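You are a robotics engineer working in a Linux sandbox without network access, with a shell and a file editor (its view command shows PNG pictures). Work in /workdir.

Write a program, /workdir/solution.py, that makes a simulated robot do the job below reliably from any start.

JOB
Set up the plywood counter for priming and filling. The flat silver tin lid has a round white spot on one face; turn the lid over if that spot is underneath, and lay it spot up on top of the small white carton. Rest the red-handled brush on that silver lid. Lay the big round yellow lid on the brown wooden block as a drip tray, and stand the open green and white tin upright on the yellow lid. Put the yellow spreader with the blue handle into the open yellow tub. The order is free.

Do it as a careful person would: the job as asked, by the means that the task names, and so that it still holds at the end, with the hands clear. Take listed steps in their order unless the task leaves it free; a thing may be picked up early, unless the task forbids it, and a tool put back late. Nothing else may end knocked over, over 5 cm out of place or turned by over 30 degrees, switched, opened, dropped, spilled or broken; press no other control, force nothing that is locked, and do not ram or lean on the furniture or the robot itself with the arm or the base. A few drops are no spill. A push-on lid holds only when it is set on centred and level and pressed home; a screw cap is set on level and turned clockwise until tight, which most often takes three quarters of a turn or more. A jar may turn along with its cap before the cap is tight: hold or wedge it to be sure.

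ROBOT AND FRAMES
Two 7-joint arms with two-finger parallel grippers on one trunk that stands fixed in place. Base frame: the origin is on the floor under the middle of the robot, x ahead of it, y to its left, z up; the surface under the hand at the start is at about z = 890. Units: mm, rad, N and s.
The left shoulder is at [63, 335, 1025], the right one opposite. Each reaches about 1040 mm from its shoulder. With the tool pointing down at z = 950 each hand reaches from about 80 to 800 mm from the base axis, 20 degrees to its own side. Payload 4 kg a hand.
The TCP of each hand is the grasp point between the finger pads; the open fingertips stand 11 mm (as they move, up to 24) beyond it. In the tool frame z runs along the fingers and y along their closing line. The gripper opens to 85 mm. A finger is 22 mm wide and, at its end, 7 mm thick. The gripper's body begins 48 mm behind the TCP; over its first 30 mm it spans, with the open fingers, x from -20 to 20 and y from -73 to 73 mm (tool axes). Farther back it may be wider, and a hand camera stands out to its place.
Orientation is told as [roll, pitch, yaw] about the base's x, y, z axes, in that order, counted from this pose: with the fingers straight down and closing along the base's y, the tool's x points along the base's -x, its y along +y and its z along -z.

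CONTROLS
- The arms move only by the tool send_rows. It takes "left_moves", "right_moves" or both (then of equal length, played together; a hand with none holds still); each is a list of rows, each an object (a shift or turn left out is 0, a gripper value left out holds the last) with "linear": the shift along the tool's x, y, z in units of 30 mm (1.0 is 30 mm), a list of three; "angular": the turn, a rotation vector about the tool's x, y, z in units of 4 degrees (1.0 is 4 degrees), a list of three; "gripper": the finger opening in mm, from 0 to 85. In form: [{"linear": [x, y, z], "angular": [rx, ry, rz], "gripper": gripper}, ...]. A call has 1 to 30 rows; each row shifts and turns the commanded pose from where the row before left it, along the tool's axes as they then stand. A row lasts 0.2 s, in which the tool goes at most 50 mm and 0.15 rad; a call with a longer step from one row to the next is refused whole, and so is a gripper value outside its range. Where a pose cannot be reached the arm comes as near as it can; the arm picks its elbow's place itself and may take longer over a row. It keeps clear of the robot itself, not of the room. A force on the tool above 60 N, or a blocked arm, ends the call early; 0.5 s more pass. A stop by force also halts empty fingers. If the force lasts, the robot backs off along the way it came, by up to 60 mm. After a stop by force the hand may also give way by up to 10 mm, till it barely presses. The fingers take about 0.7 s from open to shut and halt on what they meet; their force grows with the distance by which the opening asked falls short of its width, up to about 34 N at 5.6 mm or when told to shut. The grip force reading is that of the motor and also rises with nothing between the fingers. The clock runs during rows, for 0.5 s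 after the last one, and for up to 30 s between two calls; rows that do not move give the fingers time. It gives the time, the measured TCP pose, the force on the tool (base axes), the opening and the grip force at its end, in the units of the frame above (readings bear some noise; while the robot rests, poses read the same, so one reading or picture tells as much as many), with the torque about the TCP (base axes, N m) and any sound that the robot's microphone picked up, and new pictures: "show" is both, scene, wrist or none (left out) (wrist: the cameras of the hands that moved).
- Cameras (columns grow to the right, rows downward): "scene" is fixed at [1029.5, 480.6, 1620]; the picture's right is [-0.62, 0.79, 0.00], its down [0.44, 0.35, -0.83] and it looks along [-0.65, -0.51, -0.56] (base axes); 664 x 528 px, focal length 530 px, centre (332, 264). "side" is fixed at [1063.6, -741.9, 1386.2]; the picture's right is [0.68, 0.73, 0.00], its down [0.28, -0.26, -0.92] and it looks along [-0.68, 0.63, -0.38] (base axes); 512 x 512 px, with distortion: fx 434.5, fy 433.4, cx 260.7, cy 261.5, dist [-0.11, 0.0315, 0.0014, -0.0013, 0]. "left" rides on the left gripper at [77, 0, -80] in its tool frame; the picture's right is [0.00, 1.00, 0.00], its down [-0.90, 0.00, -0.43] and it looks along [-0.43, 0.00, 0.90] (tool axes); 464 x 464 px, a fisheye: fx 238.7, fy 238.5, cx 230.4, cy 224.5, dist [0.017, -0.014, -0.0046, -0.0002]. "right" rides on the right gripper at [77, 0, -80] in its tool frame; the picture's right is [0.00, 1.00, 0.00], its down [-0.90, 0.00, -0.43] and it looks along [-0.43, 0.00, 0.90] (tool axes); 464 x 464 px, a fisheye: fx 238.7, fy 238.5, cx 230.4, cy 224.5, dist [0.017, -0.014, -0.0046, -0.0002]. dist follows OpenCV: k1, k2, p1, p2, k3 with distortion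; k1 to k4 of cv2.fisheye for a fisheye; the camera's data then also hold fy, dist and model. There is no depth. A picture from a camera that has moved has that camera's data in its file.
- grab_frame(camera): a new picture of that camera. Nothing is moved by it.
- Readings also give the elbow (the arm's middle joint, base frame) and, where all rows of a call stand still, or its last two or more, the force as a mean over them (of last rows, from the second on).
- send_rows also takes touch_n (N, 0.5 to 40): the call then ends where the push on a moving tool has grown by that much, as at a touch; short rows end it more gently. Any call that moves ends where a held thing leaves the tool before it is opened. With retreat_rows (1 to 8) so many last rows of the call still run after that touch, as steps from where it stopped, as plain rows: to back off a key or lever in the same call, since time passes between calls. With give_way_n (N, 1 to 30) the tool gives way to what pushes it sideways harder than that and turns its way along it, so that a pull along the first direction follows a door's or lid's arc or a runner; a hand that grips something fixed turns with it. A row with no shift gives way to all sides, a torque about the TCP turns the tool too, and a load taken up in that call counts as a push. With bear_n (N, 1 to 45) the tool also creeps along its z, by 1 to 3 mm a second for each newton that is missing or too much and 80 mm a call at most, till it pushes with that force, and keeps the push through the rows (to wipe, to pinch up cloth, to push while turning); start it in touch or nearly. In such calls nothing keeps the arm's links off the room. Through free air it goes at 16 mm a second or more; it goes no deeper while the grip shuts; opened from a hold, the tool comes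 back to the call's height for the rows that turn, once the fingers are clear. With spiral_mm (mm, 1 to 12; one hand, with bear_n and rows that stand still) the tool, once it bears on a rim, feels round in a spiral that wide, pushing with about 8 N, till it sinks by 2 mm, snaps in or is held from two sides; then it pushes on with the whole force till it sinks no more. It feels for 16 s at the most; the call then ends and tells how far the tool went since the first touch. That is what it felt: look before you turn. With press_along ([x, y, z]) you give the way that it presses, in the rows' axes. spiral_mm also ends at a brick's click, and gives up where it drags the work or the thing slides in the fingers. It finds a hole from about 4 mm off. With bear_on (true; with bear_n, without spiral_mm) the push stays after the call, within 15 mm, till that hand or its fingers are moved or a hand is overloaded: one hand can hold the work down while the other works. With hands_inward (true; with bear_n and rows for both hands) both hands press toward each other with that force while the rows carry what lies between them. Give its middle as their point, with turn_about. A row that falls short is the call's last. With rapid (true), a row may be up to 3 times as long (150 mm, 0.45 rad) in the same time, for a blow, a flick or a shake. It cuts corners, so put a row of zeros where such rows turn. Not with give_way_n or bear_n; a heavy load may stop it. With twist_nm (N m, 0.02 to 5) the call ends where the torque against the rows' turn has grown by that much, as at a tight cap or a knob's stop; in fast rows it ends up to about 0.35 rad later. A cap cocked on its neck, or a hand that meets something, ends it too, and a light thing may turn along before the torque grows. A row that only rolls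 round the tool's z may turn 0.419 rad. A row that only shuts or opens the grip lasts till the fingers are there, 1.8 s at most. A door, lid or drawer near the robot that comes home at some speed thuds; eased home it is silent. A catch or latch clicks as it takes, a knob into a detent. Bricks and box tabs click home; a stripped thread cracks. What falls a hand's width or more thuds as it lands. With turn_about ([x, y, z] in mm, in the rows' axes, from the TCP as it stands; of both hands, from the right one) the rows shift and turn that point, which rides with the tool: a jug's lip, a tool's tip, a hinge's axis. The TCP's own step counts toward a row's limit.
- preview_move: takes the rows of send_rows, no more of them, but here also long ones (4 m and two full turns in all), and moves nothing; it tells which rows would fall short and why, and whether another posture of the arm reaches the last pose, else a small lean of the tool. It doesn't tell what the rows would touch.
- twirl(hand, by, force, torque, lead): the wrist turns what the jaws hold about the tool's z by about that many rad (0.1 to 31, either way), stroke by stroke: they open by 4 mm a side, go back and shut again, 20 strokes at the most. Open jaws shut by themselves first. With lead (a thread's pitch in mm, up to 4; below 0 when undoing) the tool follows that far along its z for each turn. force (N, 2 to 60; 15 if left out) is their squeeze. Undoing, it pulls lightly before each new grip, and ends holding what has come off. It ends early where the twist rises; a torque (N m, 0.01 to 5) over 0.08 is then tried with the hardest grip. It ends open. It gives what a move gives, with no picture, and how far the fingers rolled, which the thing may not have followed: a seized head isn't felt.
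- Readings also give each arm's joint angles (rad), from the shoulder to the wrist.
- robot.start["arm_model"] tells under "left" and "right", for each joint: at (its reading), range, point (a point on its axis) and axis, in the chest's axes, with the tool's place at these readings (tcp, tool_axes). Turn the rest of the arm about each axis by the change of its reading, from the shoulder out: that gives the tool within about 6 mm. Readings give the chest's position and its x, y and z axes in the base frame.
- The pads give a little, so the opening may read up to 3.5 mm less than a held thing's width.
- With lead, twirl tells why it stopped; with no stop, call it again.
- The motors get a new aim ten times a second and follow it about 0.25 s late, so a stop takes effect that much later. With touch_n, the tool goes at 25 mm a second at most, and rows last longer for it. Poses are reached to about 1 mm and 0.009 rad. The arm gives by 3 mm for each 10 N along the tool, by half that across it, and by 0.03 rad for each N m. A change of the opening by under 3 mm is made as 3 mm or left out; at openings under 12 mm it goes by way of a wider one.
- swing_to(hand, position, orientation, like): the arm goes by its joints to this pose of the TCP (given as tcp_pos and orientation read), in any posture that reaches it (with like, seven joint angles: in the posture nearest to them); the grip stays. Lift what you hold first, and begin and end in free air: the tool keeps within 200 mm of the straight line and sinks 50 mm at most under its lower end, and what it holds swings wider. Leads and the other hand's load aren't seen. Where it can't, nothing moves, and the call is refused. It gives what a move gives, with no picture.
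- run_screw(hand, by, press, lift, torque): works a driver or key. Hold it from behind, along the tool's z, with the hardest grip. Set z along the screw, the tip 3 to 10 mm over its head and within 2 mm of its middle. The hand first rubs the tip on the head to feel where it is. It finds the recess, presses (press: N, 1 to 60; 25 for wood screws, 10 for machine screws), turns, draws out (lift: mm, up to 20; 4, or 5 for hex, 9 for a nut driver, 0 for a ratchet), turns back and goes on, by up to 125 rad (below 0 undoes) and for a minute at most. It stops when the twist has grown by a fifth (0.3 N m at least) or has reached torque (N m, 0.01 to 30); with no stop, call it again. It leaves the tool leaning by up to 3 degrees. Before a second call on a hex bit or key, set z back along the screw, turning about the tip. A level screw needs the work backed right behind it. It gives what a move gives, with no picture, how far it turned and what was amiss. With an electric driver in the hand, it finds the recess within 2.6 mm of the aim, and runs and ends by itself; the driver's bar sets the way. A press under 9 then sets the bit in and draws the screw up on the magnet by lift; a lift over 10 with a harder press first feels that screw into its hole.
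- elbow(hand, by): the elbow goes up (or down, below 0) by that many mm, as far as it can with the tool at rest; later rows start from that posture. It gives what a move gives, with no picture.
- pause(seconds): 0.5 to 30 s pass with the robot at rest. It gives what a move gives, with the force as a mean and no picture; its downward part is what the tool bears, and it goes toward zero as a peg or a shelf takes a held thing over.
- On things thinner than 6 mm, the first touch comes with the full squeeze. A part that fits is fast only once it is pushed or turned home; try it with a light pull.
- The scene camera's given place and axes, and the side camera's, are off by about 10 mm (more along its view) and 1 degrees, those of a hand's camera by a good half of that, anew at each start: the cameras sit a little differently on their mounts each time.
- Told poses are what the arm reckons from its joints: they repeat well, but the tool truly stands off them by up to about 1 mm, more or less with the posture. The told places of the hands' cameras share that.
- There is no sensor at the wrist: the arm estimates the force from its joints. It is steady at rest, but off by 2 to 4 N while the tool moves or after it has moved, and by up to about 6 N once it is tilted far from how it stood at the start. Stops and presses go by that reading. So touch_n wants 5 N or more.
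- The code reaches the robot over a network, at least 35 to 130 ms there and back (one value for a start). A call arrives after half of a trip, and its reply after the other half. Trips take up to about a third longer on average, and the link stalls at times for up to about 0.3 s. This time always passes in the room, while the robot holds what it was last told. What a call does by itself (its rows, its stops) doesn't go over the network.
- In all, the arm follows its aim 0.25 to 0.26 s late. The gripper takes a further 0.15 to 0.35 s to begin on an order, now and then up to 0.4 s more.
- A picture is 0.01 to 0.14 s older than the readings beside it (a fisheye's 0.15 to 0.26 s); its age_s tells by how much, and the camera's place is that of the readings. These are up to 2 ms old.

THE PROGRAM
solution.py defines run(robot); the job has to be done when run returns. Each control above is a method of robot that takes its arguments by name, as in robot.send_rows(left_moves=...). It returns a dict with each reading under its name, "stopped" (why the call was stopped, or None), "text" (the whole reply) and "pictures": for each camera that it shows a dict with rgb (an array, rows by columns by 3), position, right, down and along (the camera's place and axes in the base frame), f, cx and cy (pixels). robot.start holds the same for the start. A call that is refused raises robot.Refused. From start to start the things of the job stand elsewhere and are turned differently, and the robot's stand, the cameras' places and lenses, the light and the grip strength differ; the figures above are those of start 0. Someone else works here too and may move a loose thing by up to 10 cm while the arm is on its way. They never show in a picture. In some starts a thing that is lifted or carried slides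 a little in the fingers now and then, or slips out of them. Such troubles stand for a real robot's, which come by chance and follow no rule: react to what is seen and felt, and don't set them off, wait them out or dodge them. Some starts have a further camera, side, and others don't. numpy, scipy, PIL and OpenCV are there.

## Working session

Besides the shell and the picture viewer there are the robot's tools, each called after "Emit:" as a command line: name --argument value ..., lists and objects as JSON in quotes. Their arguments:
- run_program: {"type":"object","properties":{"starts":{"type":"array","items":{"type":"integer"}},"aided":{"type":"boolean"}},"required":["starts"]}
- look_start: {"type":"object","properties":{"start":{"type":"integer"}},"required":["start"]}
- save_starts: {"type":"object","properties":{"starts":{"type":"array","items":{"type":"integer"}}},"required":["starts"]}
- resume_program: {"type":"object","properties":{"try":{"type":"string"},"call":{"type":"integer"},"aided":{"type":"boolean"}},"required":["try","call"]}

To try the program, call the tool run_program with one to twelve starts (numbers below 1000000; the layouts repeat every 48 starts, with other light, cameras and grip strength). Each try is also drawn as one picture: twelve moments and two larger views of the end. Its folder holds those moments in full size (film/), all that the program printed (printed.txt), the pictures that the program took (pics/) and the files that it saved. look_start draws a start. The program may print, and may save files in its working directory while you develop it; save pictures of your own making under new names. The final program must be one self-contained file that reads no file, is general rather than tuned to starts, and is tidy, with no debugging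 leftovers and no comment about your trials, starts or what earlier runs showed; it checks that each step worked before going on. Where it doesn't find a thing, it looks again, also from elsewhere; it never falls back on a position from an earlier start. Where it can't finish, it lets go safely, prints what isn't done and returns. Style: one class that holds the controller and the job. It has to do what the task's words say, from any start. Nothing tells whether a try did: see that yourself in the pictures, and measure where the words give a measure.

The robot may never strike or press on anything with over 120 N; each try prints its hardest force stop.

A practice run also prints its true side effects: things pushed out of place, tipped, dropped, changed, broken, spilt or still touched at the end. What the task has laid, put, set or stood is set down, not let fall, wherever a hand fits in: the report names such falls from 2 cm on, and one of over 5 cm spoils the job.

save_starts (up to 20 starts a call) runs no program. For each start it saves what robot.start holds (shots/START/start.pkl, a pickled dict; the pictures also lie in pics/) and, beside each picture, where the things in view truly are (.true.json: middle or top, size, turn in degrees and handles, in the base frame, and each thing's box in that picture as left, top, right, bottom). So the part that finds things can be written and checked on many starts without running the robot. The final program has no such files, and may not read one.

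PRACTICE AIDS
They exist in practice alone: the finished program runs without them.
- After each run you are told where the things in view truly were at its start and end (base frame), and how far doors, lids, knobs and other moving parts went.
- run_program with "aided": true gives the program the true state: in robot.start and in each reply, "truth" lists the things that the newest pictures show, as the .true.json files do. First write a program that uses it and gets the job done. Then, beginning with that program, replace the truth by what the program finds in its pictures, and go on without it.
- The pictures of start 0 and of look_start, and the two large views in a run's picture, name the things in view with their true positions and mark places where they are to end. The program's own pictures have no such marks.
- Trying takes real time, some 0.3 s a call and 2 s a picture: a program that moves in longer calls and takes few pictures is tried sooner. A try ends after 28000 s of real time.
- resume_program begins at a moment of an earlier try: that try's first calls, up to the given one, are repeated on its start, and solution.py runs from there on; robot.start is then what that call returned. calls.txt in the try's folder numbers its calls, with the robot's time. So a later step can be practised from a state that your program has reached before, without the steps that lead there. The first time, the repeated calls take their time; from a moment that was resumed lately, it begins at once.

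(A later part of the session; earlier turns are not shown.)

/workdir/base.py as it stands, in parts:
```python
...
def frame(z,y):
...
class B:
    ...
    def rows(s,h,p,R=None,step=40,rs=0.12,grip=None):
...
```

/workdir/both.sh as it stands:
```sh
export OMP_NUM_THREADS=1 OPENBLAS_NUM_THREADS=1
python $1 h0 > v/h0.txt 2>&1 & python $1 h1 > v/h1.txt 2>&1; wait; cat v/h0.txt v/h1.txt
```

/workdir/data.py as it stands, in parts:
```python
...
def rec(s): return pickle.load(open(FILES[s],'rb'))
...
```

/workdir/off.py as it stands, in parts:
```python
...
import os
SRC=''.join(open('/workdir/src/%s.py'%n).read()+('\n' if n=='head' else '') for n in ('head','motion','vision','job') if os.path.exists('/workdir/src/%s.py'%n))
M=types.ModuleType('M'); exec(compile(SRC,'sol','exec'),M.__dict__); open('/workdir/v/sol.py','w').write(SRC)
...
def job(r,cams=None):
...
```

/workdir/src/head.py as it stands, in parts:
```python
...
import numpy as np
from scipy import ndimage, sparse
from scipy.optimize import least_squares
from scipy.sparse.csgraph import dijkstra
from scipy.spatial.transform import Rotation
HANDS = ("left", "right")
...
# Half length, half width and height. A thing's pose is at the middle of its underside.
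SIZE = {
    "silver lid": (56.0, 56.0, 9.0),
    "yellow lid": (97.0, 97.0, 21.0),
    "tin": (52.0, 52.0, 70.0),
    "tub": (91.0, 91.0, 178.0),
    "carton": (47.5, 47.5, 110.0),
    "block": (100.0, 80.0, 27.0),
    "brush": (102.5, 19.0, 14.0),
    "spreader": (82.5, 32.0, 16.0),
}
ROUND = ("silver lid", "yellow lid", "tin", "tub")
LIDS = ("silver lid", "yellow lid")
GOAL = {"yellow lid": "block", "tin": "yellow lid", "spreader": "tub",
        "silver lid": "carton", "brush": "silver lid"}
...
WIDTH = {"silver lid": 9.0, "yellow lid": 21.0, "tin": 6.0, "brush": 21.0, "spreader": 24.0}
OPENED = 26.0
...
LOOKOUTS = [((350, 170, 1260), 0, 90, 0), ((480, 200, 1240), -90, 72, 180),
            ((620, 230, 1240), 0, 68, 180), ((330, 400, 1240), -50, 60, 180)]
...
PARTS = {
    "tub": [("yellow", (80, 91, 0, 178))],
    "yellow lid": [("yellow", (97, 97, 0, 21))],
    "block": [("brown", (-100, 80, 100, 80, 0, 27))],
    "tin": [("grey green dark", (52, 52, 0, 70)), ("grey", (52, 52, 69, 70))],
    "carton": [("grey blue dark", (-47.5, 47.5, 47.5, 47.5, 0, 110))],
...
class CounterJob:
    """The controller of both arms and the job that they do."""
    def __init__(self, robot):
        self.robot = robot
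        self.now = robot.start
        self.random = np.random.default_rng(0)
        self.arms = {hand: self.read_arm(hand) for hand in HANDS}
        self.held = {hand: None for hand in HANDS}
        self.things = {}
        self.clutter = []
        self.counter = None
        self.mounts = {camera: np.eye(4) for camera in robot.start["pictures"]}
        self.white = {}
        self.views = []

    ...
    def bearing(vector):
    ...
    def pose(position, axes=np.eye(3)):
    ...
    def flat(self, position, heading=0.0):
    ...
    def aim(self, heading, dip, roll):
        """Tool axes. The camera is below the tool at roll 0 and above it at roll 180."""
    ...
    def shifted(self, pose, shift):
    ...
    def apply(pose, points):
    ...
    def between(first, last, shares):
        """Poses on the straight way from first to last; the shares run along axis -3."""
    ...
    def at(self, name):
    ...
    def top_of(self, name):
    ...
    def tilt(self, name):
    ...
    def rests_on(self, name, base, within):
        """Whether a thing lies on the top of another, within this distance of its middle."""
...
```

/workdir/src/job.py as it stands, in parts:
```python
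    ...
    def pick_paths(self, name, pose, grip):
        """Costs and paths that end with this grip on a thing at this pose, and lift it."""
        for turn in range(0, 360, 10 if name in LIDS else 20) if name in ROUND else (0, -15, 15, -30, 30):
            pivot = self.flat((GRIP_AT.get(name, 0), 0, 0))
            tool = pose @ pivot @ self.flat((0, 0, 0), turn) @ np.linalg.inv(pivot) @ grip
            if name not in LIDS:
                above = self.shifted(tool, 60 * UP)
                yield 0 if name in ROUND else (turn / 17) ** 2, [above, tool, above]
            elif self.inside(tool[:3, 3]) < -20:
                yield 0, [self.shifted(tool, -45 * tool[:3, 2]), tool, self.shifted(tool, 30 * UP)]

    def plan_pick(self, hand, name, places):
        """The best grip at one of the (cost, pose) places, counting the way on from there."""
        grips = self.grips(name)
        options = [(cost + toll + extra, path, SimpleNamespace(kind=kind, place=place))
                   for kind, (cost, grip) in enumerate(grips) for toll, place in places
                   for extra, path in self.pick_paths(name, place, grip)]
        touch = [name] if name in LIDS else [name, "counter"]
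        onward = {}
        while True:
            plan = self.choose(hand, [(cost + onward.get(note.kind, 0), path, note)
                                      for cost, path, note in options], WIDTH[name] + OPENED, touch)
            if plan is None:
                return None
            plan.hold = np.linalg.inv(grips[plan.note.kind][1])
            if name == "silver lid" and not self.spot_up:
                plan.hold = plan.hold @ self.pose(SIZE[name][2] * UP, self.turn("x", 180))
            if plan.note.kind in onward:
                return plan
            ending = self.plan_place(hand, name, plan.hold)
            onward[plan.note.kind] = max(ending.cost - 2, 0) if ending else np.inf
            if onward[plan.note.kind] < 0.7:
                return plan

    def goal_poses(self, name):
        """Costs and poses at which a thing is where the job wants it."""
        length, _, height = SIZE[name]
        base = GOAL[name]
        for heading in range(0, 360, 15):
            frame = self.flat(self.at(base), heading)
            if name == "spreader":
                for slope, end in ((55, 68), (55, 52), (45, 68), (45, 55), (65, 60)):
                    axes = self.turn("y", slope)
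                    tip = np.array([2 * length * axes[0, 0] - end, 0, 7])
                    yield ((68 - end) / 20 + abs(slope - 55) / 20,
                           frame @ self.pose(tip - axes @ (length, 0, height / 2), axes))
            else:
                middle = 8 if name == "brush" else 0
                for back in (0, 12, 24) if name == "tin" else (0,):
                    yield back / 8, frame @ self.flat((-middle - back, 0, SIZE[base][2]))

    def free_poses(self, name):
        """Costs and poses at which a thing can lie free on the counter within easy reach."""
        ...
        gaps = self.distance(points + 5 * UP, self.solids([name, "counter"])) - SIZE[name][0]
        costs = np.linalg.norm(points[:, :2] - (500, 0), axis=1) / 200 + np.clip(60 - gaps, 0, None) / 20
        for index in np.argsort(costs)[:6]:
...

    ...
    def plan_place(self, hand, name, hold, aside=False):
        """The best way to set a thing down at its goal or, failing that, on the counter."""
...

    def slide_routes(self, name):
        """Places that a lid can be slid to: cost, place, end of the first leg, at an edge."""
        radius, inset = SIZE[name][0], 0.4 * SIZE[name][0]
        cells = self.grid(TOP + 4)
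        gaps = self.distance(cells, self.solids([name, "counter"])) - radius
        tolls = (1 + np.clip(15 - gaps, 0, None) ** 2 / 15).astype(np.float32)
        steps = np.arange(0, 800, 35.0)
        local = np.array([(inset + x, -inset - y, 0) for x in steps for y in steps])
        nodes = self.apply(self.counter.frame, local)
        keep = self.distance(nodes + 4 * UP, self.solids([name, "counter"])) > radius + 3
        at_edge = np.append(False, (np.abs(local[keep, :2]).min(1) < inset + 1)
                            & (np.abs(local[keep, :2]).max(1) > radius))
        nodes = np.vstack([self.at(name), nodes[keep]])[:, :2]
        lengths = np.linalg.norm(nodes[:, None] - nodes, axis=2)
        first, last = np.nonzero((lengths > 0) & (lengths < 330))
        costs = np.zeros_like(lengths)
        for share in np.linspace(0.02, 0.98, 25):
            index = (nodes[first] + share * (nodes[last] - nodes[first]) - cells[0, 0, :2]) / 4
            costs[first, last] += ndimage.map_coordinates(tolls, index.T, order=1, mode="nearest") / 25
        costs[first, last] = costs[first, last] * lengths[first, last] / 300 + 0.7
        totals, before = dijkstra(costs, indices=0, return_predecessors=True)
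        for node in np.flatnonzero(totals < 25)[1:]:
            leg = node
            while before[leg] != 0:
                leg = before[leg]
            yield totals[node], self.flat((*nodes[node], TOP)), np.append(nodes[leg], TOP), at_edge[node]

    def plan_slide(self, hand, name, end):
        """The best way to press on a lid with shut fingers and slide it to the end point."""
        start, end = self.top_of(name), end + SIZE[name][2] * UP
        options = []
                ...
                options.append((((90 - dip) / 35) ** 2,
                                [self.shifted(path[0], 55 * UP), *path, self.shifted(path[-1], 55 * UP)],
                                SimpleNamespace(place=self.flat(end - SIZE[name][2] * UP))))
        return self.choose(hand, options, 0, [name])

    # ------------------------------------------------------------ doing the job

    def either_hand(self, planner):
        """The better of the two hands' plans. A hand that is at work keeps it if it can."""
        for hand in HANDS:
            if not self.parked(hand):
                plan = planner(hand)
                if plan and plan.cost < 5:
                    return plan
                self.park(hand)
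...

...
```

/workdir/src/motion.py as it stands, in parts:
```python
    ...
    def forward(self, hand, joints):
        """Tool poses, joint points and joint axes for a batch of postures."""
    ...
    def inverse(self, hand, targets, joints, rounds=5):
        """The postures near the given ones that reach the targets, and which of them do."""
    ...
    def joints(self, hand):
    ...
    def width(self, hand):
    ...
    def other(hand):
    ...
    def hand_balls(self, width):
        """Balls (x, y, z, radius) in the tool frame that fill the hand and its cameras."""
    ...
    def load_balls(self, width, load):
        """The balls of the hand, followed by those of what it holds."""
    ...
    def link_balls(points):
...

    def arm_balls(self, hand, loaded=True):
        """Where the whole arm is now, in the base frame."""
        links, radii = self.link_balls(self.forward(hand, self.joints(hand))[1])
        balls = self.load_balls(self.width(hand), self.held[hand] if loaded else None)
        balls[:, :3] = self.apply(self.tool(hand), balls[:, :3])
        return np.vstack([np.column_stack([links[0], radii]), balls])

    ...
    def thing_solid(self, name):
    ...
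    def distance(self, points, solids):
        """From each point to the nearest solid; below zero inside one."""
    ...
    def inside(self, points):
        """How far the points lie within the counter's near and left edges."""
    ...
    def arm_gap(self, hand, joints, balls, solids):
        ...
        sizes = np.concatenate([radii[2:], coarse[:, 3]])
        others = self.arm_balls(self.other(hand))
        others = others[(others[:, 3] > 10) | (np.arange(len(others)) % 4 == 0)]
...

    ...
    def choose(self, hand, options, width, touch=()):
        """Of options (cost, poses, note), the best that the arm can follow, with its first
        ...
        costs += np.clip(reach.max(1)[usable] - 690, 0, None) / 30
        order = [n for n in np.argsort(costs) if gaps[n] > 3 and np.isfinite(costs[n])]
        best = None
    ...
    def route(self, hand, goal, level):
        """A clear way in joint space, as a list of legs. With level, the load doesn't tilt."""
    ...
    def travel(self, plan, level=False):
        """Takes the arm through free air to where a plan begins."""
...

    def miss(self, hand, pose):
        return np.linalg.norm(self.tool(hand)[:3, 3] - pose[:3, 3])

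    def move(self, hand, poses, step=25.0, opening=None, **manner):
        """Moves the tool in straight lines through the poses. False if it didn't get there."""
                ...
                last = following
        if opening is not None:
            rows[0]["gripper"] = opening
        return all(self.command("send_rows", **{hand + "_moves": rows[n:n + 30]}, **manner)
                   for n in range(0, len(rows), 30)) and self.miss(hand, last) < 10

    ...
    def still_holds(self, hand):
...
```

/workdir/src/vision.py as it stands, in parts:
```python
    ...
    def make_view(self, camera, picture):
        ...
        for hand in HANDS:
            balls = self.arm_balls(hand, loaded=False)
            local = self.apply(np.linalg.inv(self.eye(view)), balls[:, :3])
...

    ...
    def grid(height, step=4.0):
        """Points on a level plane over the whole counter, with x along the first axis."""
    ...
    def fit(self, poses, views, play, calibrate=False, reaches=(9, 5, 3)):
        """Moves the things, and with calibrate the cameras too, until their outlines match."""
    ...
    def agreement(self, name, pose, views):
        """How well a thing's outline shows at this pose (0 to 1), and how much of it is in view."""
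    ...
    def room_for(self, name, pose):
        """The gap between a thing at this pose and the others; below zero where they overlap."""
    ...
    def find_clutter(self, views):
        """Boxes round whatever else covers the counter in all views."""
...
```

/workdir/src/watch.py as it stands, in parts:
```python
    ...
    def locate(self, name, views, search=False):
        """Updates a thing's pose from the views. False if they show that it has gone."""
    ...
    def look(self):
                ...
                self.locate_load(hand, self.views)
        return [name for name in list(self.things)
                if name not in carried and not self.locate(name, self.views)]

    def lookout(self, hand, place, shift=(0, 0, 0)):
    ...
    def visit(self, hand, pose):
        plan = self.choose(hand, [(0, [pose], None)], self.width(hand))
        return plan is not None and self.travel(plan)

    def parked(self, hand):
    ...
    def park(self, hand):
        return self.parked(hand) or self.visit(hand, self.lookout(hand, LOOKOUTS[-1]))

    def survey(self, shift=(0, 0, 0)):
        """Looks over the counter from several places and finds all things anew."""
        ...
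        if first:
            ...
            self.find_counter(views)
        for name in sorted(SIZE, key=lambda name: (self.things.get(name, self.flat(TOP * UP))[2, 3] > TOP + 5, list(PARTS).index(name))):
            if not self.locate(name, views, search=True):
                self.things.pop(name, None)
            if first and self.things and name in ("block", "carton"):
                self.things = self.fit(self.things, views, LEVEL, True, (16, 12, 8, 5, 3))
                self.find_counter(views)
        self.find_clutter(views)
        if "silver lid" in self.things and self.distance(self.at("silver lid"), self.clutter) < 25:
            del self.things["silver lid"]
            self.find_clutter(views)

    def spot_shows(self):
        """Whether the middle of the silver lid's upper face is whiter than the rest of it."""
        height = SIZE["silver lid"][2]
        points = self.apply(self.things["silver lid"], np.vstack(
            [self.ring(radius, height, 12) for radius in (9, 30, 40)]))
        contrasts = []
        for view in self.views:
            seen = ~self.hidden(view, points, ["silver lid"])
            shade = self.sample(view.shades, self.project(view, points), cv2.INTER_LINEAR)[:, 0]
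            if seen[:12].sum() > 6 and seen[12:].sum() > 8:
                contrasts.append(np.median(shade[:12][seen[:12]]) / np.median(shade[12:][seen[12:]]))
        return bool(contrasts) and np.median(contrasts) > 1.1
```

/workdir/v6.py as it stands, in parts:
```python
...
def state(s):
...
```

```bash
cd /workdir; python - <<'E'
s=open('src/job.py').read()
a=s.index("    def slide_routes(self"); b=s.index("    def plan_slide(self")
s=s[:a]+'''    def slide_routes(self, name):
        """The places that a lid can be slid to, each with its cost and its first leg's end."""
        radius, inset = SIZE[name][0], 0.4 * SIZE[name][0]
        solids, cells = self.solids([name, "counter"]), self.grid(TOP + 4)
        room = self.distance(cells, solids) - radius
        steps = inset + np.arange(0, 800, 35.0)
        nodes = self.apply(self.counter.frame, np.array(
            [(x, -y, 4) for x in steps for y in steps if max(x, y) > radius]))
        nodes = np.vstack([self.at(name), nodes[self.distance(nodes, solids) > radius + 3]])[:, :2]
        lengths = np.linalg.norm(nodes[:, None] - nodes, axis=2)
        first, last = np.nonzero((lengths > 0) & (lengths < 330))
        ways = np.linspace(nodes[first], nodes[last], 30) - cells[0, 0, :2]
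        gaps = ndimage.map_coordinates(room, ways.T / 4, order=1, mode="nearest")
        tolls = 1 + (np.clip(20 - gaps, 0, None) ** 2).mean(1) / 30
        costs = np.zeros_like(lengths)
        costs[first, last] = ((0.7 + tolls * lengths[first, last] / 300)
                              * (gaps.min(1) > np.minimum(gaps[:, 0] - 1.5, 2)))
        totals, before = dijkstra(costs, indices=0, return_predecessors=True)
        for node in np.flatnonzero(np.isfinite(totals))[1:]:
            leg = node
            while before[leg] != 0:
                leg = before[leg]
            yield totals[node], self.flat((*nodes[node], TOP)), np.append(nodes[leg], TOP)

'''+s[b:]
s=s[:s.index("    # ------------------------------------------------------------ doing the job")]
s+='''    def either_hand(self, planner, *arguments):
        """The better of the two hands' plans, or the one that a hand is ready to begin."""
        plans = []
        for hand in sorted(HANDS, key=self.parked):
            plan = planner(hand, *arguments)
            if plan and self.begins_here(plan):
                return plan
            plans += [plan] if plan else []
        return min(plans, key=lambda plan: plan.cost, default=None)

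    def leans_on(self, name):
        """Whether the silver lid lies with its rim up on this thing."""
        return ("silver lid" in self.things and self.tilt("silver lid") > 5 and self.distance(
            self.at("silver lid"), [self.thing_solid(name)]) < SIZE["silver lid"][0] + 3)

    def next_step(self, name):
        """What to do next to bring a thing to its goal: an action, what it acts on, its plan."""
        for hand in HANDS:
            if self.held[hand]:
                return self.place, name, self.plan_place(hand, name, self.held[hand].hold)
        if name == "yellow lid" and (self.leans_on(name) or self.leans_on(GOAL[name])):
            name = "silver lid"
            routes = [(cost + max(0, 30 - self.room_for(name, place)) / 10, leg)
                      for cost, place, leg in self.slide_routes(name) if cost < 15]
            leg = min(routes, key=lambda route: route[0], default=(0, None))[1]
        else:
            places = [(0, self.things[name], None)] if name not in LIDS or self.tilt(name) < 5 else []
            if name in LIDS:
                places += [(cost + 2, place, leg) for cost, place, leg in self.slide_routes(name)
                           if self.inside(place[:3, 3]) < SIZE[name][0] / 2]
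            plan = self.either_hand(self.plan_pick, name, places)
            if plan is None or plan.note.leg is None:
                return self.pick, name, plan
            leg = plan.note.leg
        for share in (1, 0.5) if leg is not None else ():
            plan = self.either_hand(self.plan_slide, name, self.at(name) + share * (leg - self.at(name)))
            if plan:
                return self.slide, name, plan
        return self.slide, name, None

    # ------------------------------------------------------------ doing the job

    def slide(self, name, plan):
        hand, (above, start, *_, end, clear) = plan.hand, plan.poses
        touched = (self.move(hand, [above, self.shifted(start, 6 * UP)])
                   and not self.move(hand, [self.shifted(start, -15 * UP)], step=3, touch_n=6))
        tool = self.tool(hand)
        if touched:
            self.move(hand, [self.shifted(tool, (end - start)[:3, 3] * (1, 1, 0))],
                      step=3 if self.tilt(name) > 5 else 10, bear_n=6, press_along=(-tool[2, :3]).tolist())
            self.things[name] = self.flat((*(self.at(name) + (self.tool(hand) - tool)[:3, 3])[:2], TOP))
        self.move(hand, [self.pose((*self.tool(hand)[:2, 3], clear[2, 3]), clear[:3, :3])])
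        return touched

    def reach_gently(self, hand, start, end):
        """Goes straight from start to end, slowly and by touch on the last 15 mm."""
        share = 1 - 15 / np.linalg.norm((end - start)[:3, 3])
        if self.move(hand, [start, *self.between(start, end, [share])], step=15):
            for _ in range(2):
                if self.miss(hand, end) > 4:
                    self.move(hand, [end], step=3, touch_n=6)
        return self.miss(hand, end) < 12

    def pick(self, name, plan):
        hand, (start, grip, lifted) = plan.hand, plan.poses
        if self.reach_gently(hand, start, grip):
            self.jaws(hand, 0)
            if -5 < self.width(hand) - WIDTH[name] < 8 and self.width(hand) > 2.5:
                self.held[hand] = SimpleNamespace(name=name, hold=plan.hold, width=self.width(hand))
                return self.move(hand, [lifted], step=10)
            self.jaws(hand, plan.width)
        self.move(hand, [start], step=10)
        return False

    def place(self, name, plan):
        hand, (above, down, *leaving) = plan.hand, plan.poses
        if not (self.reach_gently(hand, above, down) and self.still_holds(hand)):
            self.move(hand, [above], step=10)
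            return False
        self.jaws(hand, plan.width)
        self.held[hand], self.things[name] = None, plan.note.place
        return self.move(hand, leaving, step=8)

    def go_to(self, plan):
        """Gets the other arm out of the way, and this one to where its plan begins."""
        load = self.held[plan.hand]
        self.park(self.other(plan.hand))
        if not load:
            self.jaws(plan.hand, plan.width)
        return self.travel(plan, level=bool(load) and load.name == "tin")

    def let_go(self, hand):
        """Sets down what the hand still holds, on a free place or else straight below."""
        load = self.held[hand]
        if self.still_holds(hand):
            plan = self.plan_place(hand, load.name, load.hold, aside=True)
            if plan and self.go_to(plan):
                self.place(load.name, plan)
        if self.held[hand]:
            tool = self.tool(hand)
            if self.still_holds(hand):
                self.move(hand, [self.shifted(tool, (TOP - tool[2, 3]) * UP)], step=5, touch_n=6)
            self.jaws(hand, WIDTH[load.name] + OPENED)
            self.move(hand, [self.shifted(self.tool(hand), -50 * tool[:3, 2])], step=10)
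            self.held[hand] = None
            self.things.pop(load.name)

    def bring(self, name):
        """Plans a step, goes to its beginning, looks, and acts if the plan is still the same."""
        for _ in range(30):
            action, subject, plan = self.next_step(name)
            if plan is None or not (action(subject, plan) if self.begins_here(plan) else self.go_to(plan)):
                break
            if {subject, GOAL[name]} & set(self.look()) or not self.still_holds(plan.hand):
                break
            if not self.held[plan.hand] and self.done(name):
                return True
        for hand in HANDS:
            if self.held[hand]:
                self.let_go(hand)
        return False

    def done(self, name):
        if name == "spreader":
            return (name in self.things and "tub" in self.things
                    and np.hypot(*(self.at(name) - self.at("tub"))[:2]) < SIZE["tub"][0] - 15)
        return (self.rests_on(name, GOAL[name], 35) and self.tilt(name) < 12
                and (name != "silver lid" or self.spot_up))

    def ready(self, name):
        """Whether a thing still has to go to its goal, and can go now."""
        base = GOAL[name]
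        return (name in self.things and base in self.things and not self.done(name)
                and (base not in GOAL or self.done(base))
                and not any(self.rests_on(other, name, SIZE[name][0]) for other in GOAL if GOAL[other] == name))

    def work(self):
        attempts = dict.fromkeys(GOAL, 0)
        while True:
            self.search()
            worked = None
            while worked is not False:
                waiting = [name for name in GOAL if self.ready(name) and attempts[name] < 5]
                if not waiting:
                    break
                name = min(waiting, key=attempts.get)
                attempts[name] += 1
                worked = self.bring(name)
            if worked is None:
                break
        for name, base in GOAL.items():
            missing = [thing for thing in (name, base) if thing not in self.things]
            if not self.done(name):
                print(f"Not done: the {name} is not in its place at the {base}."
                      + "".join(f" The {thing} was not found on the counter." for thing in missing))


def run(robot):
    CounterJob(robot).work()
'''
s=s.replace('''SimpleNamespace(kind=kind, place=place))
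                   for kind, (cost, grip) in enumerate(grips) for toll, place in places''','''SimpleNamespace(kind=kind, leg=leg))
                   for kind, (cost, grip) in enumerate(grips) for toll, place, leg in places''')
s=s.replace("at one of the (cost, pose) places","at one of the (cost, pose, first leg) places")
s=s.replace('''self.shifted(path[-1], 55 * UP)],
                                SimpleNamespace(place=self.flat(end - SIZE[name][2] * UP))))''','''self.shifted(path[-1], 55 * UP)], None))''')
s=s.replace("start, end = self.top_of(name), end + SIZE[name][2] * UP","start, end = self.top_of(name), np.append(end[:2], TOP + SIZE[name][2])")
open('src/job.py','w').write(s)

s=open('src/motion.py').read()
s=s.replace('''    def arm_balls(self, hand, loaded=True):
        """Where the whole arm is now, in the base frame."""
        links, radii = self.link_balls(self.forward(hand, self.joints(hand))[1])
        balls = self.load_balls(self.width(hand), self.held[hand] if loaded else None)
        balls[:, :3] = self.apply(self.tool(hand), balls[:, :3])
''','''    def arm_balls(self, hand, joints, tool):
        """Where the whole arm is in this posture, in the base frame."""
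        links, radii = self.link_balls(self.forward(hand, joints)[1])
        balls = self.hand_balls(self.width(hand))
        balls[:, :3] = self.apply(tool, balls[:, :3])
''')
s=s.replace("others = self.arm_balls(self.other(hand))","others = self.arm_balls(self.other(hand), *self.rest[self.other(hand)])")
s=s.replace('''        order = [n for n in''','''        here = np.abs((keys[usable, 0] - self.tool(hand)) * (120, 120, 120, 1)).max((1, 2)) < 10
        costs -= 2.5 * here
        order = [n for n in''')
s=s.replace('''    def miss(self, hand, pose):''','''    def begins_here(self, plan):
        return (self.miss(plan.hand, plan.poses[0]) < 15
                and np.abs(self.joints(plan.hand) - plan.joints).max() < 0.2
                and (self.held[plan.hand] or abs(self.width(plan.hand) - plan.width) < 5))

    def miss(self, hand, pose):''')
s=s.replace('''        if opening is not None:
            rows[0]["gripper"] = opening
''','').replace("step=25.0, opening=None, **manner","step=25.0, **manner")
open('src/motion.py','w').write(s)

s=open('src/vision.py').read()
s=s.replace("self.arm_balls(hand, loaded=False)","self.arm_balls(hand, self.joints(hand), self.tool(hand))")
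open('src/vision.py','w').write(s)

s=open('src/head.py').read()
s=s.replace('''        self.things = {}
''','''        self.rest = {hand: (self.joints(hand), self.tool(hand)) for hand in HANDS}
        self.things = {}
        self.missing = set()
        self.spot_up = False
''')
a=s.index('SIZE = {'); b=s.index('ROUND = ')
s=s[:a]+'''SIZE = {
    "tub": (91.0, 91.0, 178.0),
    "block": (100.0, 80.0, 27.0),
    "yellow lid": (97.0, 97.0, 21.0),
    "tin": (52.0, 52.0, 70.0),
    "carton": (47.5, 47.5, 110.0),
    "silver lid": (56.0, 56.0, 9.0),
    "spreader": (82.5, 32.0, 16.0),
    "brush": (102.5, 19.0, 14.0),
}
'''+s[b:]
s=s.replace("import ndimage, sparse\nfrom scipy.optimize import least_squares\n","import ndimage\n")
open('src/head.py','w').write(s)

s=open('src/watch.py').read()
s=s.replace('''        return self.parked(hand) or self.visit(hand, self.lookout(hand, LOOKOUTS[-1]))
''','''        if not self.parked(hand):
            self.visit(hand, self.lookout(hand, LOOKOUTS[-1]))
        self.rest[hand] = self.joints(hand), self.tool(hand)
''')
s=s.replace('''for name in sorted(SIZE, key=lambda name: (self.things.get(name, self.flat(TOP * UP))[2, 3] > TOP + 5, list(PARTS).index(name))):''','for name in SIZE:')
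s=s.replace('name in ("block", "carton")','name in ("yellow lid", "carton")')
s=s.replace('''        return [name for name in list(self.things)
                if name not in carried and not self.locate(name, self.views)]
''','''        gone = [name for name in SIZE if name in self.things and name not in carried
                and not self.locate(name, self.views)]
        if "silver lid" not in carried + gone:
            self.find_spot()
        return gone
''')
s=s.replace('''            self.find_clutter(views)

    def spot_shows(self):
        """Whether the middle of the silver lid's upper face is whiter than the rest of it."""
''','''            self.find_clutter(views)
        self.find_spot()

    def search(self):
        """Surveys the counter, and again from other places while something is newly missing."""
        for shift in ((0, 0, 0), (70, -40, -40), (-40, 70, 40)):
            self.survey(shift)
            if set(SIZE) - set(self.things) <= self.missing:
                break
        self.missing = set(SIZE) - set(self.things)

    def find_spot(self):
        """Notes whether the middle of the silver lid's upper face is whiter than the rest."""
        if "silver lid" not in self.things:
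            return
''')
s=s.replace("        return bool(contrasts) and np.median(contrasts) > 1.1\n","        if contrasts:\n            self.spot_up = np.median(contrasts) > 1.1\n")
s=s.replace("def survey(self, shift=(0, 0, 0)):","def survey(self, shift):")
s=s.replace('''        plan = self.choose(hand, [(0, [pose], None)], self.width(hand))
''','''        self.jaws(hand, 85)
        plan = self.choose(hand, [(0, [pose], None)], 85)
''')
open('src/watch.py','w').write(s)
s=open('off.py').read()
s=s.replace("('head','motion','vision','job')","('head','motion','vision','watch','job')")
open('off.py','w').write(s)
E
cat > build.sh <<'E'
#!/bin/bash
# build.sh [dev]: solution.py from src parts; "dev" appends the logging harness
cd /workdir; (cat src/head.py; echo; cat src/motion.py src/vision.py src/watch.py src/job.py; [ -n "$1" ] && cat src/$1.py) > solution.py; python -m pyflakes solution.py 2>/dev/null; python -c "compile(open('solution.py').read(),'s','exec')"; wc -l solution.py
E
chmod +x build.sh
cat > ksim.py <<'E'
"""kinematic dry run of the planner on the recorded layouts (no physics, no pictures)"""
from off import *
import sys,pickle
from scipy.spatial.transform import Rotation
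from v6 import state
TOP,UP,SIZE=M.TOP,M.UP,M.SIZE
VERB=len(sys.argv)>1 and sys.argv[1][0]!='h'
class K(M.CounterJob):
    def setq(s,h,q):
        T=s.forward(h,q)[0][0]; s.now={**s.now,h+'_joint angles':list(q),h+'_tcp_pos':T[:3,3],h+'_orientation':Rotation.from_matrix(T[:3,:3]@M.TOOL_AT_ZERO).as_euler('xyz')}
    def swing(s,h,q): s.n+=1; s.setq(h,q); return True
    def jaws(s,h,o): s.now={**s.now,h+'_width':o if o or s.act!='pick' else M.WIDTH[s.name]}
    def move(s,h,poses,step=25,**k):
        s.n+=1
        for p in poses:
            touch=s.act=='slide' and 'touch_n' in k
            if touch: p=s.shifted(p,10*UP)
            q=s.joints(h)[None]
            for t in s.between(s.tool(h),p,np.linspace(0,1,8)): q,ok=s.inverse(h,t[None],q)
            s.setq(h,q[0])
            if not ok[0]: s.log.append('SHORT'); return False
        return not touch
    def look(s):
        s.looks+=1
        for h,l in s.held.items():
            if l: s.things[l.name]=s.tool(h)@l.hold
        return []
    def search(s):
        s.log.append('|')
        for h in sorted(M.HANDS,key=s.parked): s.park(h)
    def note(s,a,n,p):
        s.act,s.name=a,n; T=p.poses[1]; d=np.degrees(np.arcsin(-T[2,2]))
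        s.log.append('%s%s-%s%.1f/%d%s'%({'slide':'s','pick':'G','place':'P'}[a],n[:2],p.hand[0],p.cost+2.5,d,'ASIDE' if a=='place' and p.note.aside else ''))
        if VERB: print(a,n,p.hand,'%.1f'%p.cost,T[:3,3].round(),'->',p.poses[-1][:3,3].round(),'hd %d dip %d'%(s.bearing(T[:3,2]),d),p.joints,'t %.0f'%(time.time()-s.t0))
    def slide(s,n,p): s.note('slide',n,p); r=super().slide(n,p); s.act=0; return r
    def pick(s,n,p): s.note('pick',n,p); r=super().pick(n,p); s.act=0; return r
    def place(s,n,p):
        s.note('place',n,p); r=super().place(n,p); s.act=0
        if n=='silver lid': s.spot_up=True
        if n=='tin' and s.tilt('silver lid')>5: s.things['silver lid']=s.flat((*s.at('silver lid')[:2],TOP))
        return r
    def go_to(s,p):
        r=super().go_to(p)
        if not r: s.log.append('NOROUTE')
        return r
    def next_step(s,n):
        r=super().next_step(n)
        if r[2] is None: s.log.append('NOPLAN-%s-%s'%(r[0].__name__,r[1][:2]))
        return r
def make(s):
    f='v/k%d.pkl'%s
    if not os.path.exists(f):
        j,V,T=state(s)
        for n in ('silver lid','spreader','brush'):
            if n in T and T[n]['centre'][2]>800:
                j.things[n]=j.flat((*T[n]['centre'][:2],TOP),T[n]['yaw'])
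                if n=='silver lid' and T[n]['tilt']<175:
                    j.things[n]=max((j.fit({n:j.pose((*T[n]['centre'][:2],T[n]['centre'][2]-4),j.aim(h,-70,0))},V,M.LOOSE)[n] for h in range(0,360,60)),key=lambda p:j.agreement(n,p,V)[0])
        j.find_clutter(V); pickle.dump((data.rec(s)[0]['now'],j.things,j.counter,j.clutter),open(f,'wb'))
    now,things,counter,clutter=pickle.load(open(f,'rb'))
    k=K(SimpleNamespace(start={**now,'pictures':{}},Refused=ValueError)); k.things,k.counter,k.clutter=things,counter,clutter
    k.log=[]; k.n=k.looks=k.act=0; k.t0=time.time(); return k
def one(s):
    k=make(s); k.work(); print('%2d'%(s%48),' '.join(k.log),'n%d l%d %.0fs'%(k.n,k.looks,time.time()-k.t0),flush=True)
ALL=sorted({s%48:s for s in data.FILES if s%48 not in (5,6,10,16,20,23,26,38)}.values(),key=lambda s:s%48)
if __name__=='__main__':
    for s in (ALL[int(sys.argv[1][1:])::2] if sys.argv[1][0]=='h' else map(int,sys.argv[1:])): one(s)
E
OMP_NUM_THREADS=1 timeout 500 python ksim.py 0
```

```text
slide yellow lid left -2.5 [ 309. -100.  939.] -> [227. -91. 994.] hd -120 dip 90 [ 0.72  0.55 -0.55  1.37  0.29  1.3   0.82] t 3
pick yellow lid right -0.1 [ 130. -108.  902.] -> [ 130. -108.  932.] hd 10 dip 0 [2.74 1.12 0.16 2.21 0.66 1.34 1.57] t 5
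place yellow lid right 16.8 [315. -62. 950.] -> [297. -31. 999.] hd -59 dip 14 [1.37 0.87 0.   1.51 0.75 1.91 2.08] t 20
pick spreader right 12.0 [ 728. -354.  916.] -> [ 728. -354.  976.] hd -32 dip 45 [ 0.82  0.82  1.11  1.61 -0.57  0.44 -0.26] t 23
place spreader right 9.0 [846.  47. 916.] -> [846.  47. 971.] hd 30 dip 45 [ 0.61  1.    0.53  0.84 -0.82  0.66  0.52] t 23
pick spreader right 6.4 [846.  47. 916.] -> [846.  47. 976.] hd 30 dip 45 [ 0.61  1.    0.54  0.84 -0.81  0.67  0.51] t 24
place spreader right 9.0 [846.  47. 916.] -> [846.  47. 971.] hd 30 dip 45 [ 0.61  1.    0.54  0.84 -0.82  0.66  0.52] t 24
pick spreader right 6.4 [846.  47. 916.] -> [846.  47. 976.] hd 30 dip 45 [ 0.61  1.    0.54  0.84 -0.81  0.67  0.51] t 24
place spreader right 9.0 [846.  47. 916.] -> [846.  47. 971.] hd 30 dip 45 [ 0.61  1.    0.54  0.84 -0.82  0.66  0.52] t 24
pick spreader right 6.4 [846.  47. 916.] -> [846.  47. 976.] hd 30 dip 45 [ 0.61  1.    0.54  0.84 -0.81  0.67  0.51] t 25
place spreader right 9.0 [846.  47. 916.] -> [846.  47. 971.] hd 30 dip 45 [ 0.61  1.    0.54  0.84 -0.82  0.66  0.52] t 25
pick spreader right 6.4 [846.  47. 916.] -> [846.  47. 976.] hd 30 dip 45 [ 0.61  1.    0.54  0.84 -0.82  0.67  0.51] t 26
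place spreader right 9.0 [846.  47. 916.] -> [846.  47. 971.] hd 30 dip 45 [ 0.61  1.    0.54  0.84 -0.82  0.66  0.52] t 26
pick spreader right 6.4 [846.  47. 916.] -> [846.  47. 976.] hd 30 dip 45 [ 0.61  1.    0.54  0.84 -0.82  0.67  0.51] t 27
place spreader right 9.0 [846.  47. 916.] -> [846.  47. 971.] hd 30 dip 45 [ 0.61  1.    0.54  0.84 -0.82  0.66  0.52] t 27
pick spreader right 6.4 [846.  47. 916.] -> [846.  47. 976.] hd 30 dip 45 [ 0.61  1.    0.54  0.84 -0.82  0.67  0.51] t 27
place spreader right 9.0 [846.  47. 916.] -> [846.  47. 971.] hd 30 dip 45 [ 0.61  1.    0.54  0.84 -0.82  0.66  0.52] t 27
pick spreader right 6.4 [846.  47. 916.] -> [846.  47. 976.] hd 30 dip 45 [ 0.61  1.    0.54  0.84 -0.82  0.67  0.51] t 28
place spreader right 9.0 [846.  47. 916.] -> [846.  47. 971.] hd 30 dip 45 [ 0.61  1.    0.54  0.84 -0.82  0.66  0.52] t 28
pick spreader right 6.4 [846.  47. 916.] -> [846.  47. 976.] hd 30 dip 45 [ 0.61  1.    0.55  0.84 -0.82  0.67  0.51] t 29
place spreader right 9.0 [846.  47. 916.] -> [846.  47. 971.] hd 30 dip 45 [ 0.61  1.    0.54  0.84 -0.82  0.66  0.52] t 29
pick spreader right 6.4 [846.  47. 916.] -> [846.  47. 976.] hd 30 dip 45 [ 0.61  1.    0.55  0.84 -0.82  0.67  0.51] t 30
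place spreader right 9.0 [846.  47. 916.] -> [846.  47. 971.] hd 30 dip 45 [ 0.61  1.    0.54  0.84 -0.82  0.66  0.52] t 30
pick spreader right 6.4 [846.  47. 916.] -> [846.  47. 976.] hd 30 dip 45 [ 0.61  1.    0.55  0.84 -0.82  0.67  0.51] t 30
place spreader right 9.0 [846.  47. 916.] -> [846.  47. 971.] hd 30 dip 45 [ 0.61  1.    0.54  0.84 -0.82  0.66  0.52] t 30
pick spreader right 6.4 [846.  47. 916.] -> [846.  47. 976.] hd 30 dip 45 [ 0.61  1.    0.55  0.84 -0.82  0.67  0.51] t 31
place spreader right 9.0 [846.  47. 916.] -> [846.  47. 971.] hd 30 dip 45 [ 0.61  1.    0.54  0.84 -0.83  0.66  0.52] t 31
pick spreader right 6.4 [846.  47. 916.] -> [846.  47. 976.] hd 30 dip 45 [ 0.61  1.    0.55  0.84 -0.82  0.67  0.52] t 32
place spreader right 9.0 [846.  47. 916.] -> [846.  47. 971.] hd 30 dip 45 [ 0.61  1.    0.54  0.84 -0.83  0.66  0.52] t 32
pick spreader right 6.4 [846.  47. 916.] -> [846.  47. 976.] hd 30 dip 45 [ 0.61  1.    0.55  0.84 -0.82  0.68  0.52] t 32
place spreader right 9.0 [846.  47. 916.] -> [846.  47. 971.] hd 30 dip 45 [ 0.61  1.    0.54  0.84 -0.83  0.66  0.52] t 32
slide silver lid right -1.4 [361. 175. 930.] -> [248. 243. 985.] hd 59 dip 70 [ 0.68  0.54 -0.56  1.48  0.41  0.87 -0.29] t 35
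slide silver lid right -0.5 [248. 243. 930.] -> [248. 348. 985.] hd 59 dip 70 [ 1.    0.57 -0.49  1.42  0.47  0.92 -0.56] t 36
pick silver lid left -1.3 [237. 402. 896.] -> [237. 402. 926.] hd -80 dip 0 [ 1.16 -1.51  2.14  1.86  0.07  1.52  0.56] t 38
place silver lid left -1.8 [ 388.  373. 1033.] -> [ 388.  408. 1106.] hd -90 dip 13 [ 1.72 -1.68  1.05  1.73  0.37  1.47  2.57] t 39
pick brush right -2.0 [ 283. -437.  917.] -> [ 283. -437.  977.] hd 101 dip 60 [ 1.38 -0.92  1.44  1.97  0.4   1.44  1.63] t 39
place brush right -1.0 [ 388.  304. 1037.] -> [ 388.  304. 1092.] hd 90 dip 60 [ 1.28  0.75  0.81  0.87 -0.93  1.35  0.91] t 39
slide yellow lid left -2.5 [ 360. -140.  939.] -> [ 227. -126.  994.] hd -120 dip 90 [ 0.78  0.68 -0.46  1.12  0.28  1.4   0.9 ] t 45
pick yellow lid right -0.0 [ 129. -126.  902.] -> [ 129. -126.  932.] hd 0 dip 0 [2.64 1.11 0.16 2.12 0.57 1.43 1.65] t 47
place yellow lid right -1.5 [491. -24. 978.] -> [ 456.  -15. 1027.] hd -14 dip 14 [ 1.03  0.64 -0.26  1.96  1.58  1.46  2.13] t 52
pick tin left -1.3 [583. 232. 954.] -> [ 583.  232. 1014.] hd 122 dip 89 [ 0.57  0.62  0.73  1.22 -0.4   1.45  1.22] t 52
place tin left -1.8 [ 535.  -23. 1004.] -> [ 535.  -23. 1059.] hd 59 dip 90 [ 0.71  0.72  0.2   0.76 -0.13  1.67  1.52] t 53
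pick spreader right 8.4 [846.  47. 916.] -> [846.  47. 976.] hd 30 dip 45 [ 0.6   1.    0.54  0.84 -0.81  0.67  0.51] t 54
place spreader right 8.4 [293.  26. 916.] -> [293.  26. 971.] hd 120 dip 45 [ 0.18  0.42 -0.36  1.96 -0.81  0.97  2.12] t 55
pick spreader right -2.4 [291.  30. 917.] -> [291.  30. 977.] hd -59 dip 74 [ 0.95  0.47 -0.31  1.53  0.34  1.35  0.75] t 59
place spreader right -1.0 [ 484. -414. 1011.] -> [ 484. -414. 1211.] hd -45 dip 60 [ 0.33 -0.    0.25  1.46  0.4   1.34 -0.89] t 59
 0 | sye-l0.0/90 Gye-r2.4/0 NOROUTE Pye-r19.3/14ASIDE | Gsp-r14.5/45 Psp-r11.5/45ASIDE Gsp-r8.9/45 Psp-r11.5/45ASIDE Gsp-r8.9/45 Psp-r11.5/45ASIDE Gsp-r8.9/45 Psp-r11.5/45ASIDE Gsp-r8.9/45 Psp-r11.5/45ASIDE Gsp-r8.9/45 Psp-r11.5/45ASIDE Gsp-r8.9/45 Psp-r11.5/45ASIDE Gsp-r8.9/45 Psp-r11.5/45ASIDE Gsp-r8.9/45 Psp-r11.5/45ASIDE Gsp-r8.9/45 Psp-r11.5/45ASIDE Gsp-r8.9/45 Psp-r11.5/45ASIDE Gsp-r8.9/45 Psp-r11.5/45ASIDE Gsp-r8.9/45 Psp-r11.5/45ASIDE Gsp-r8.9/45 Psp-r11.5/45ASIDE | ssi-r1.1/70 ssi-r2.0/70 Gsi-l1.2/0 Psi-l0.7/13 Gbr-r0.5/60 Pbr-r1.5/60 sye-l0.0/90 Gye-r2.5/0 Pye-r1.0/14 Gti-l1.2/89 Pti-l0.7/90 Gsp-r10.9/45 Psp-r10.9/45ASIDE Gsp-r0.1/74 Psp-r1.5/60 | n301 l63 59s
```

```bash
cd /workdir; python - <<'E'
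s=open('src/job.py').read()
s=s.replace("for slope, end in ((55, 68), (55, 52), (45, 68), (45, 55), (65, 60)):","for slope, end in ((55, 66), (55, 50), (45, 68), (45, 54), (35, 70), (65, 55), (65, 40)):")
s=s.replace("(68 - end) / 20 + abs(slope - 55) / 20","(70 - end) / 20 + abs(slope - 55) / 15")
s=s.replace("np.linalg.norm(points[:, :2] - (500, 0), axis=1) / 200","np.linalg.norm(points[:, :2] - (450, 0), axis=1) / 100")
s=s.replace('''                above = self.shifted(tool, 60 * UP)
''','''                above = self.shifted(tool, 45 * UP)
''')
open('src/job.py','w').write(s)
E
OMP_NUM_THREADS=1 timeout 570 sh both.sh ksim.py
```

```text
(no output)
```

```bash
cd /workdir; sleep 240; pgrep -f ksim; cat v/h0.txt v/h1.txt | cut -c1-420
```

```text
Not done: the yellow lid is not in its place at the block. The yellow lid was not found on the counter.
Not done: the tin is not in its place at the yellow lid. The yellow lid was not found on the counter.
 0 | sye-l0.0/90 Gye-r2.4/0 NOROUTE NOROUTE | Gsp-r3.2/90 Psp-r2.8/55 ssi-r1.1/70 ssi-r1.8/70 Gsi-l1.2/0 Psi-l0.7/13 Gbr-r0.5/60 Pbr-r1.5/60 | n111 l19 33s
 2 | sye-r0.0/90 Gye-r3.1/0 Pye-r1.3/14 Gti-l2.3/75 Pti-l0.9/75 Gsp-r9.0/59 Psp-r10.4/60ASIDE Gsp-r1.1/90 Psp-r2.8/55 ssi-l0.9/90 Gsi-l1.5/0 Psi-l1.2/13 Gbr-r0.3/59 Pbr-r0.9/60 | n122 l28 21s
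 4 | ssi-r0.9/90 sye-l0.0/90 Gye-r3.8/0 Pye-r1.7/7 Gti-l2.7/59 Pti-l0.0/60 Gsp-r0.9/74 Psp-r1.8/60 ssi-l2.5/90 Gsi-l1.5/0 Psi-l0.7/13 Gbr-r0.7/59 Pbr-r1.0/60 | n123 l26 22s
Not done: the silver lid is not in its place at the carton.
Not done: the brush is not in its place at the silver lid.
 8 | sye-l0.0/90 sye-l0.0/90 Gye-l0.3/0 Pye-l1.1/14 Gti-l2.7/60 Pti-l0.5/60 Gsp-r0.4/74 Psp-r1.8/60 NOPLAN-slide-si | NOPLAN-slide-si | NOPLAN-slide-si | NOPLAN-slide-si | NOPLAN-slide-si | n86 l15 19s
11 | sye-r1.5/90 sye-l0.6/70 sye-l1.0/55 Gye-l0.9/0 Pye-l1.2/14 Gti-l1.7/75 Pti-l0.7/74 Gsp-r12.8/35 Psp-r11.8/35ASIDE Gsp-r0.1/74 Psp-r1.8/60 ssi-l1.6/90 Gsi-r3.3/0 Psi-r0.1/13 Gbr-l0.3/60 Pbr-l0.9/60 | n153 l33 28s
Not done: the tin is not in its place at the yellow lid.
Not done: the spreader is not in its place at the tub.
13 | sye-l0.0/90 sye-l0.0/90 Gye-l0.3/0 Pye-l1.3/14 Gti-l10.1/74 Pti-l10.2/74ASIDE Gti-l8.9/74 Pti-l12.7/74ASIDE Gti-l8.9/74 Pti-l12.7/74ASIDE Gti-l8.9/74 Pti-l12.7/74ASIDE Gti-l8.9/74 Pti-l12.7/74ASIDE Gti-l8.9/74 Pti-l12.7/74ASIDE Gti-l8.9/74 Pti-l12.7/74ASIDE Gti-l8.9/74 Pti-l12.7/74ASIDE Gti-l8.9/74 Pti-l12.7/74ASIDE Gti-l8.9/74 Pti-l12.7/74ASIDE Gti-l8.9/74 Pti-l12.7/74ASIDE Gti-l8.9/74 Pti-l12.7/74ASIDE Gti-l8.
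 1 | sye-l0.1/90 Gye-r4.0/0 Pye-r1.1/14 Gti-l2.7/60 Pti-l0.7/60 Gsp-r2.5/90 Psp-r3.3/55 ssi-l0.9/90 ssi-l0.9/90 Gsi-l1.2/0 Psi-l0.0/13 Gbr-r0.1/74 Pbr-r1.6/74 | n129 l25 19s
 3 | sye-r0.7/90 Gye-r4.0/0 Pye-r1.0/14 Gti-l2.6/74 Pti-l0.4/75 Gsp-r3.2/90 Psp-r2.8/55 ssi-l0.9/90 Gsi-l1.5/0 Psi-l0.2/13 Gbr-r0.3/59 Pbr-r0.9/60 | n110 l24 18s
 7 | sye-r0.0/90 Gye-r2.4/0 Pye-r1.2/14 Gti-l2.7/59 Pti-l0.5/60 Gsp-r0.8/74 Psp-r1.9/60 ssi-l0.9/90 ssi-l0.9/90 Gsi-l1.6/0 Psi-l0.0/13 Gbr-r0.4/60 Pbr-r1.1/60 | n114 l25 18s
 9 | sye-r0.0/90 sye-r1.0/55 sye-l2.7/40 sye-l4.0/40 sye-l4.0/40 Gye-l0.5/0 Pye-l1.0/14 Gti-l1.7/74 Pti-l0.0/74 Gsp-r9.0/59 Psp-r10.2/60ASIDE Gsp-r1.0/74 Psp-r1.8/60 ssi-l1.7/90 Gsi-l1.2/0 Psi-l0.0/13 Gbr-r0.3/59 Pbr-r0.9/60 | n164 l34 28s
Not done: the tin is not in its place at the yellow lid.
12 | NOPLAN-pick-ye | Gsp-r3.4/60 Psp-r0.9/65 ssi-l0.9/90 Gsi-l1.5/0 Psi-l1.0/13 Gbr-r0.3/59 Pbr-r0.9/60 sye-r0.2/90 Gye-r2.7/0 Pye-r1.0/14 NOPLAN-pick-ti | NOPLAN-pick-ti | NOPLAN-pick-ti | NOPLAN-pick-ti | NOPLAN-pick-ti | n95 l20 14s
14 | NOPLAN-pick-ye | Gsp-r1.1/90 Psp-r2.9/55 ssi-l0.9/90 Gsi-l1.3/0 Psi-l0.8/13 Gbr-r0.3/59 Pbr-r0.9/60 sye-l0.4/90 Gye-r4.0/0 Pye-r2.0/21 Gti-l2.7/59 Pti-l1.8/60 | n122 l24 21s
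17 | sye-r0.0/90 sye-l0.0/90 Gye-l0.3/0 Pye-l1.0/14 Gti-l1.7/74 Pti-l0.0/75 Gsp-r0.6/74 Psp-r1.8/60 ssi-r1.8/70 Gsi-l1.2/0 Psi-l1.5/13 Gbr-r0.4/60 Pbr-r0.9/60 | n117 l26 18s
22 | sye-r0.0/90 Gye-l3.2/0 Pye-l1.2/14 Gti-l2.7/59 Pti-l0.3/60 Gsp-r9.5/59 Psp-r10.4/60ASIDE Gsp-r0.1/74 Psp-r1.8/60 Gsi-l1.2/0 Psi-l0.0/13 Gbr-l0.1/74 Pbr-l0.9/74 | n114 l26 19s
Not done: the yellow lid is not in its place at the block.
Not done: the tin is not in its place at the yellow lid.
Not done: the silver lid is not in its place at the carton.
Not done: the brush is not in its place at the silver lid.
27 | NOPLAN-slide-si | Gsp-r3.7/74 Psp-r1.8/60 NOPLAN-slide-si | NOPLAN-slide-si | NOPLAN-slide-si | NOPLAN-slide-si | NOPLAN-slide-si | NOPLAN-slide-si | NOPLAN-slide-si | NOPLAN-slide-si | NOPLAN-slide-si | n21 l4 9s
30 | sye-l0.0/90 Gye-r4.2/0 Pye-r1.1/14 Gti-l2.7/60 Pti-l0.0/60 Gsp-r0.1/74 Psp-r1.8/60 ssi-l0.9/90 Gsi-l1.4/0 Psi-l0.0/13 Gbr-r0.3/59 Pbr-r0.9/60 | n114 l24 17s
32 | sye-r0.0/90 Gye-r3.1/0 Pye-r1.1/14 Gti-l2.7/60 Pti-l0.2/60 Gsp-r8.7/75 Psp-r10.4/75ASIDE Gsp-r1.1/90 Psp-r2.8/55 ssi-l0.9/90 Gsi-l1.2/0 Psi-l0.0/13 Gbr-r1.1/60 Pbr-r1.7/60 | n129 l28 24s
```

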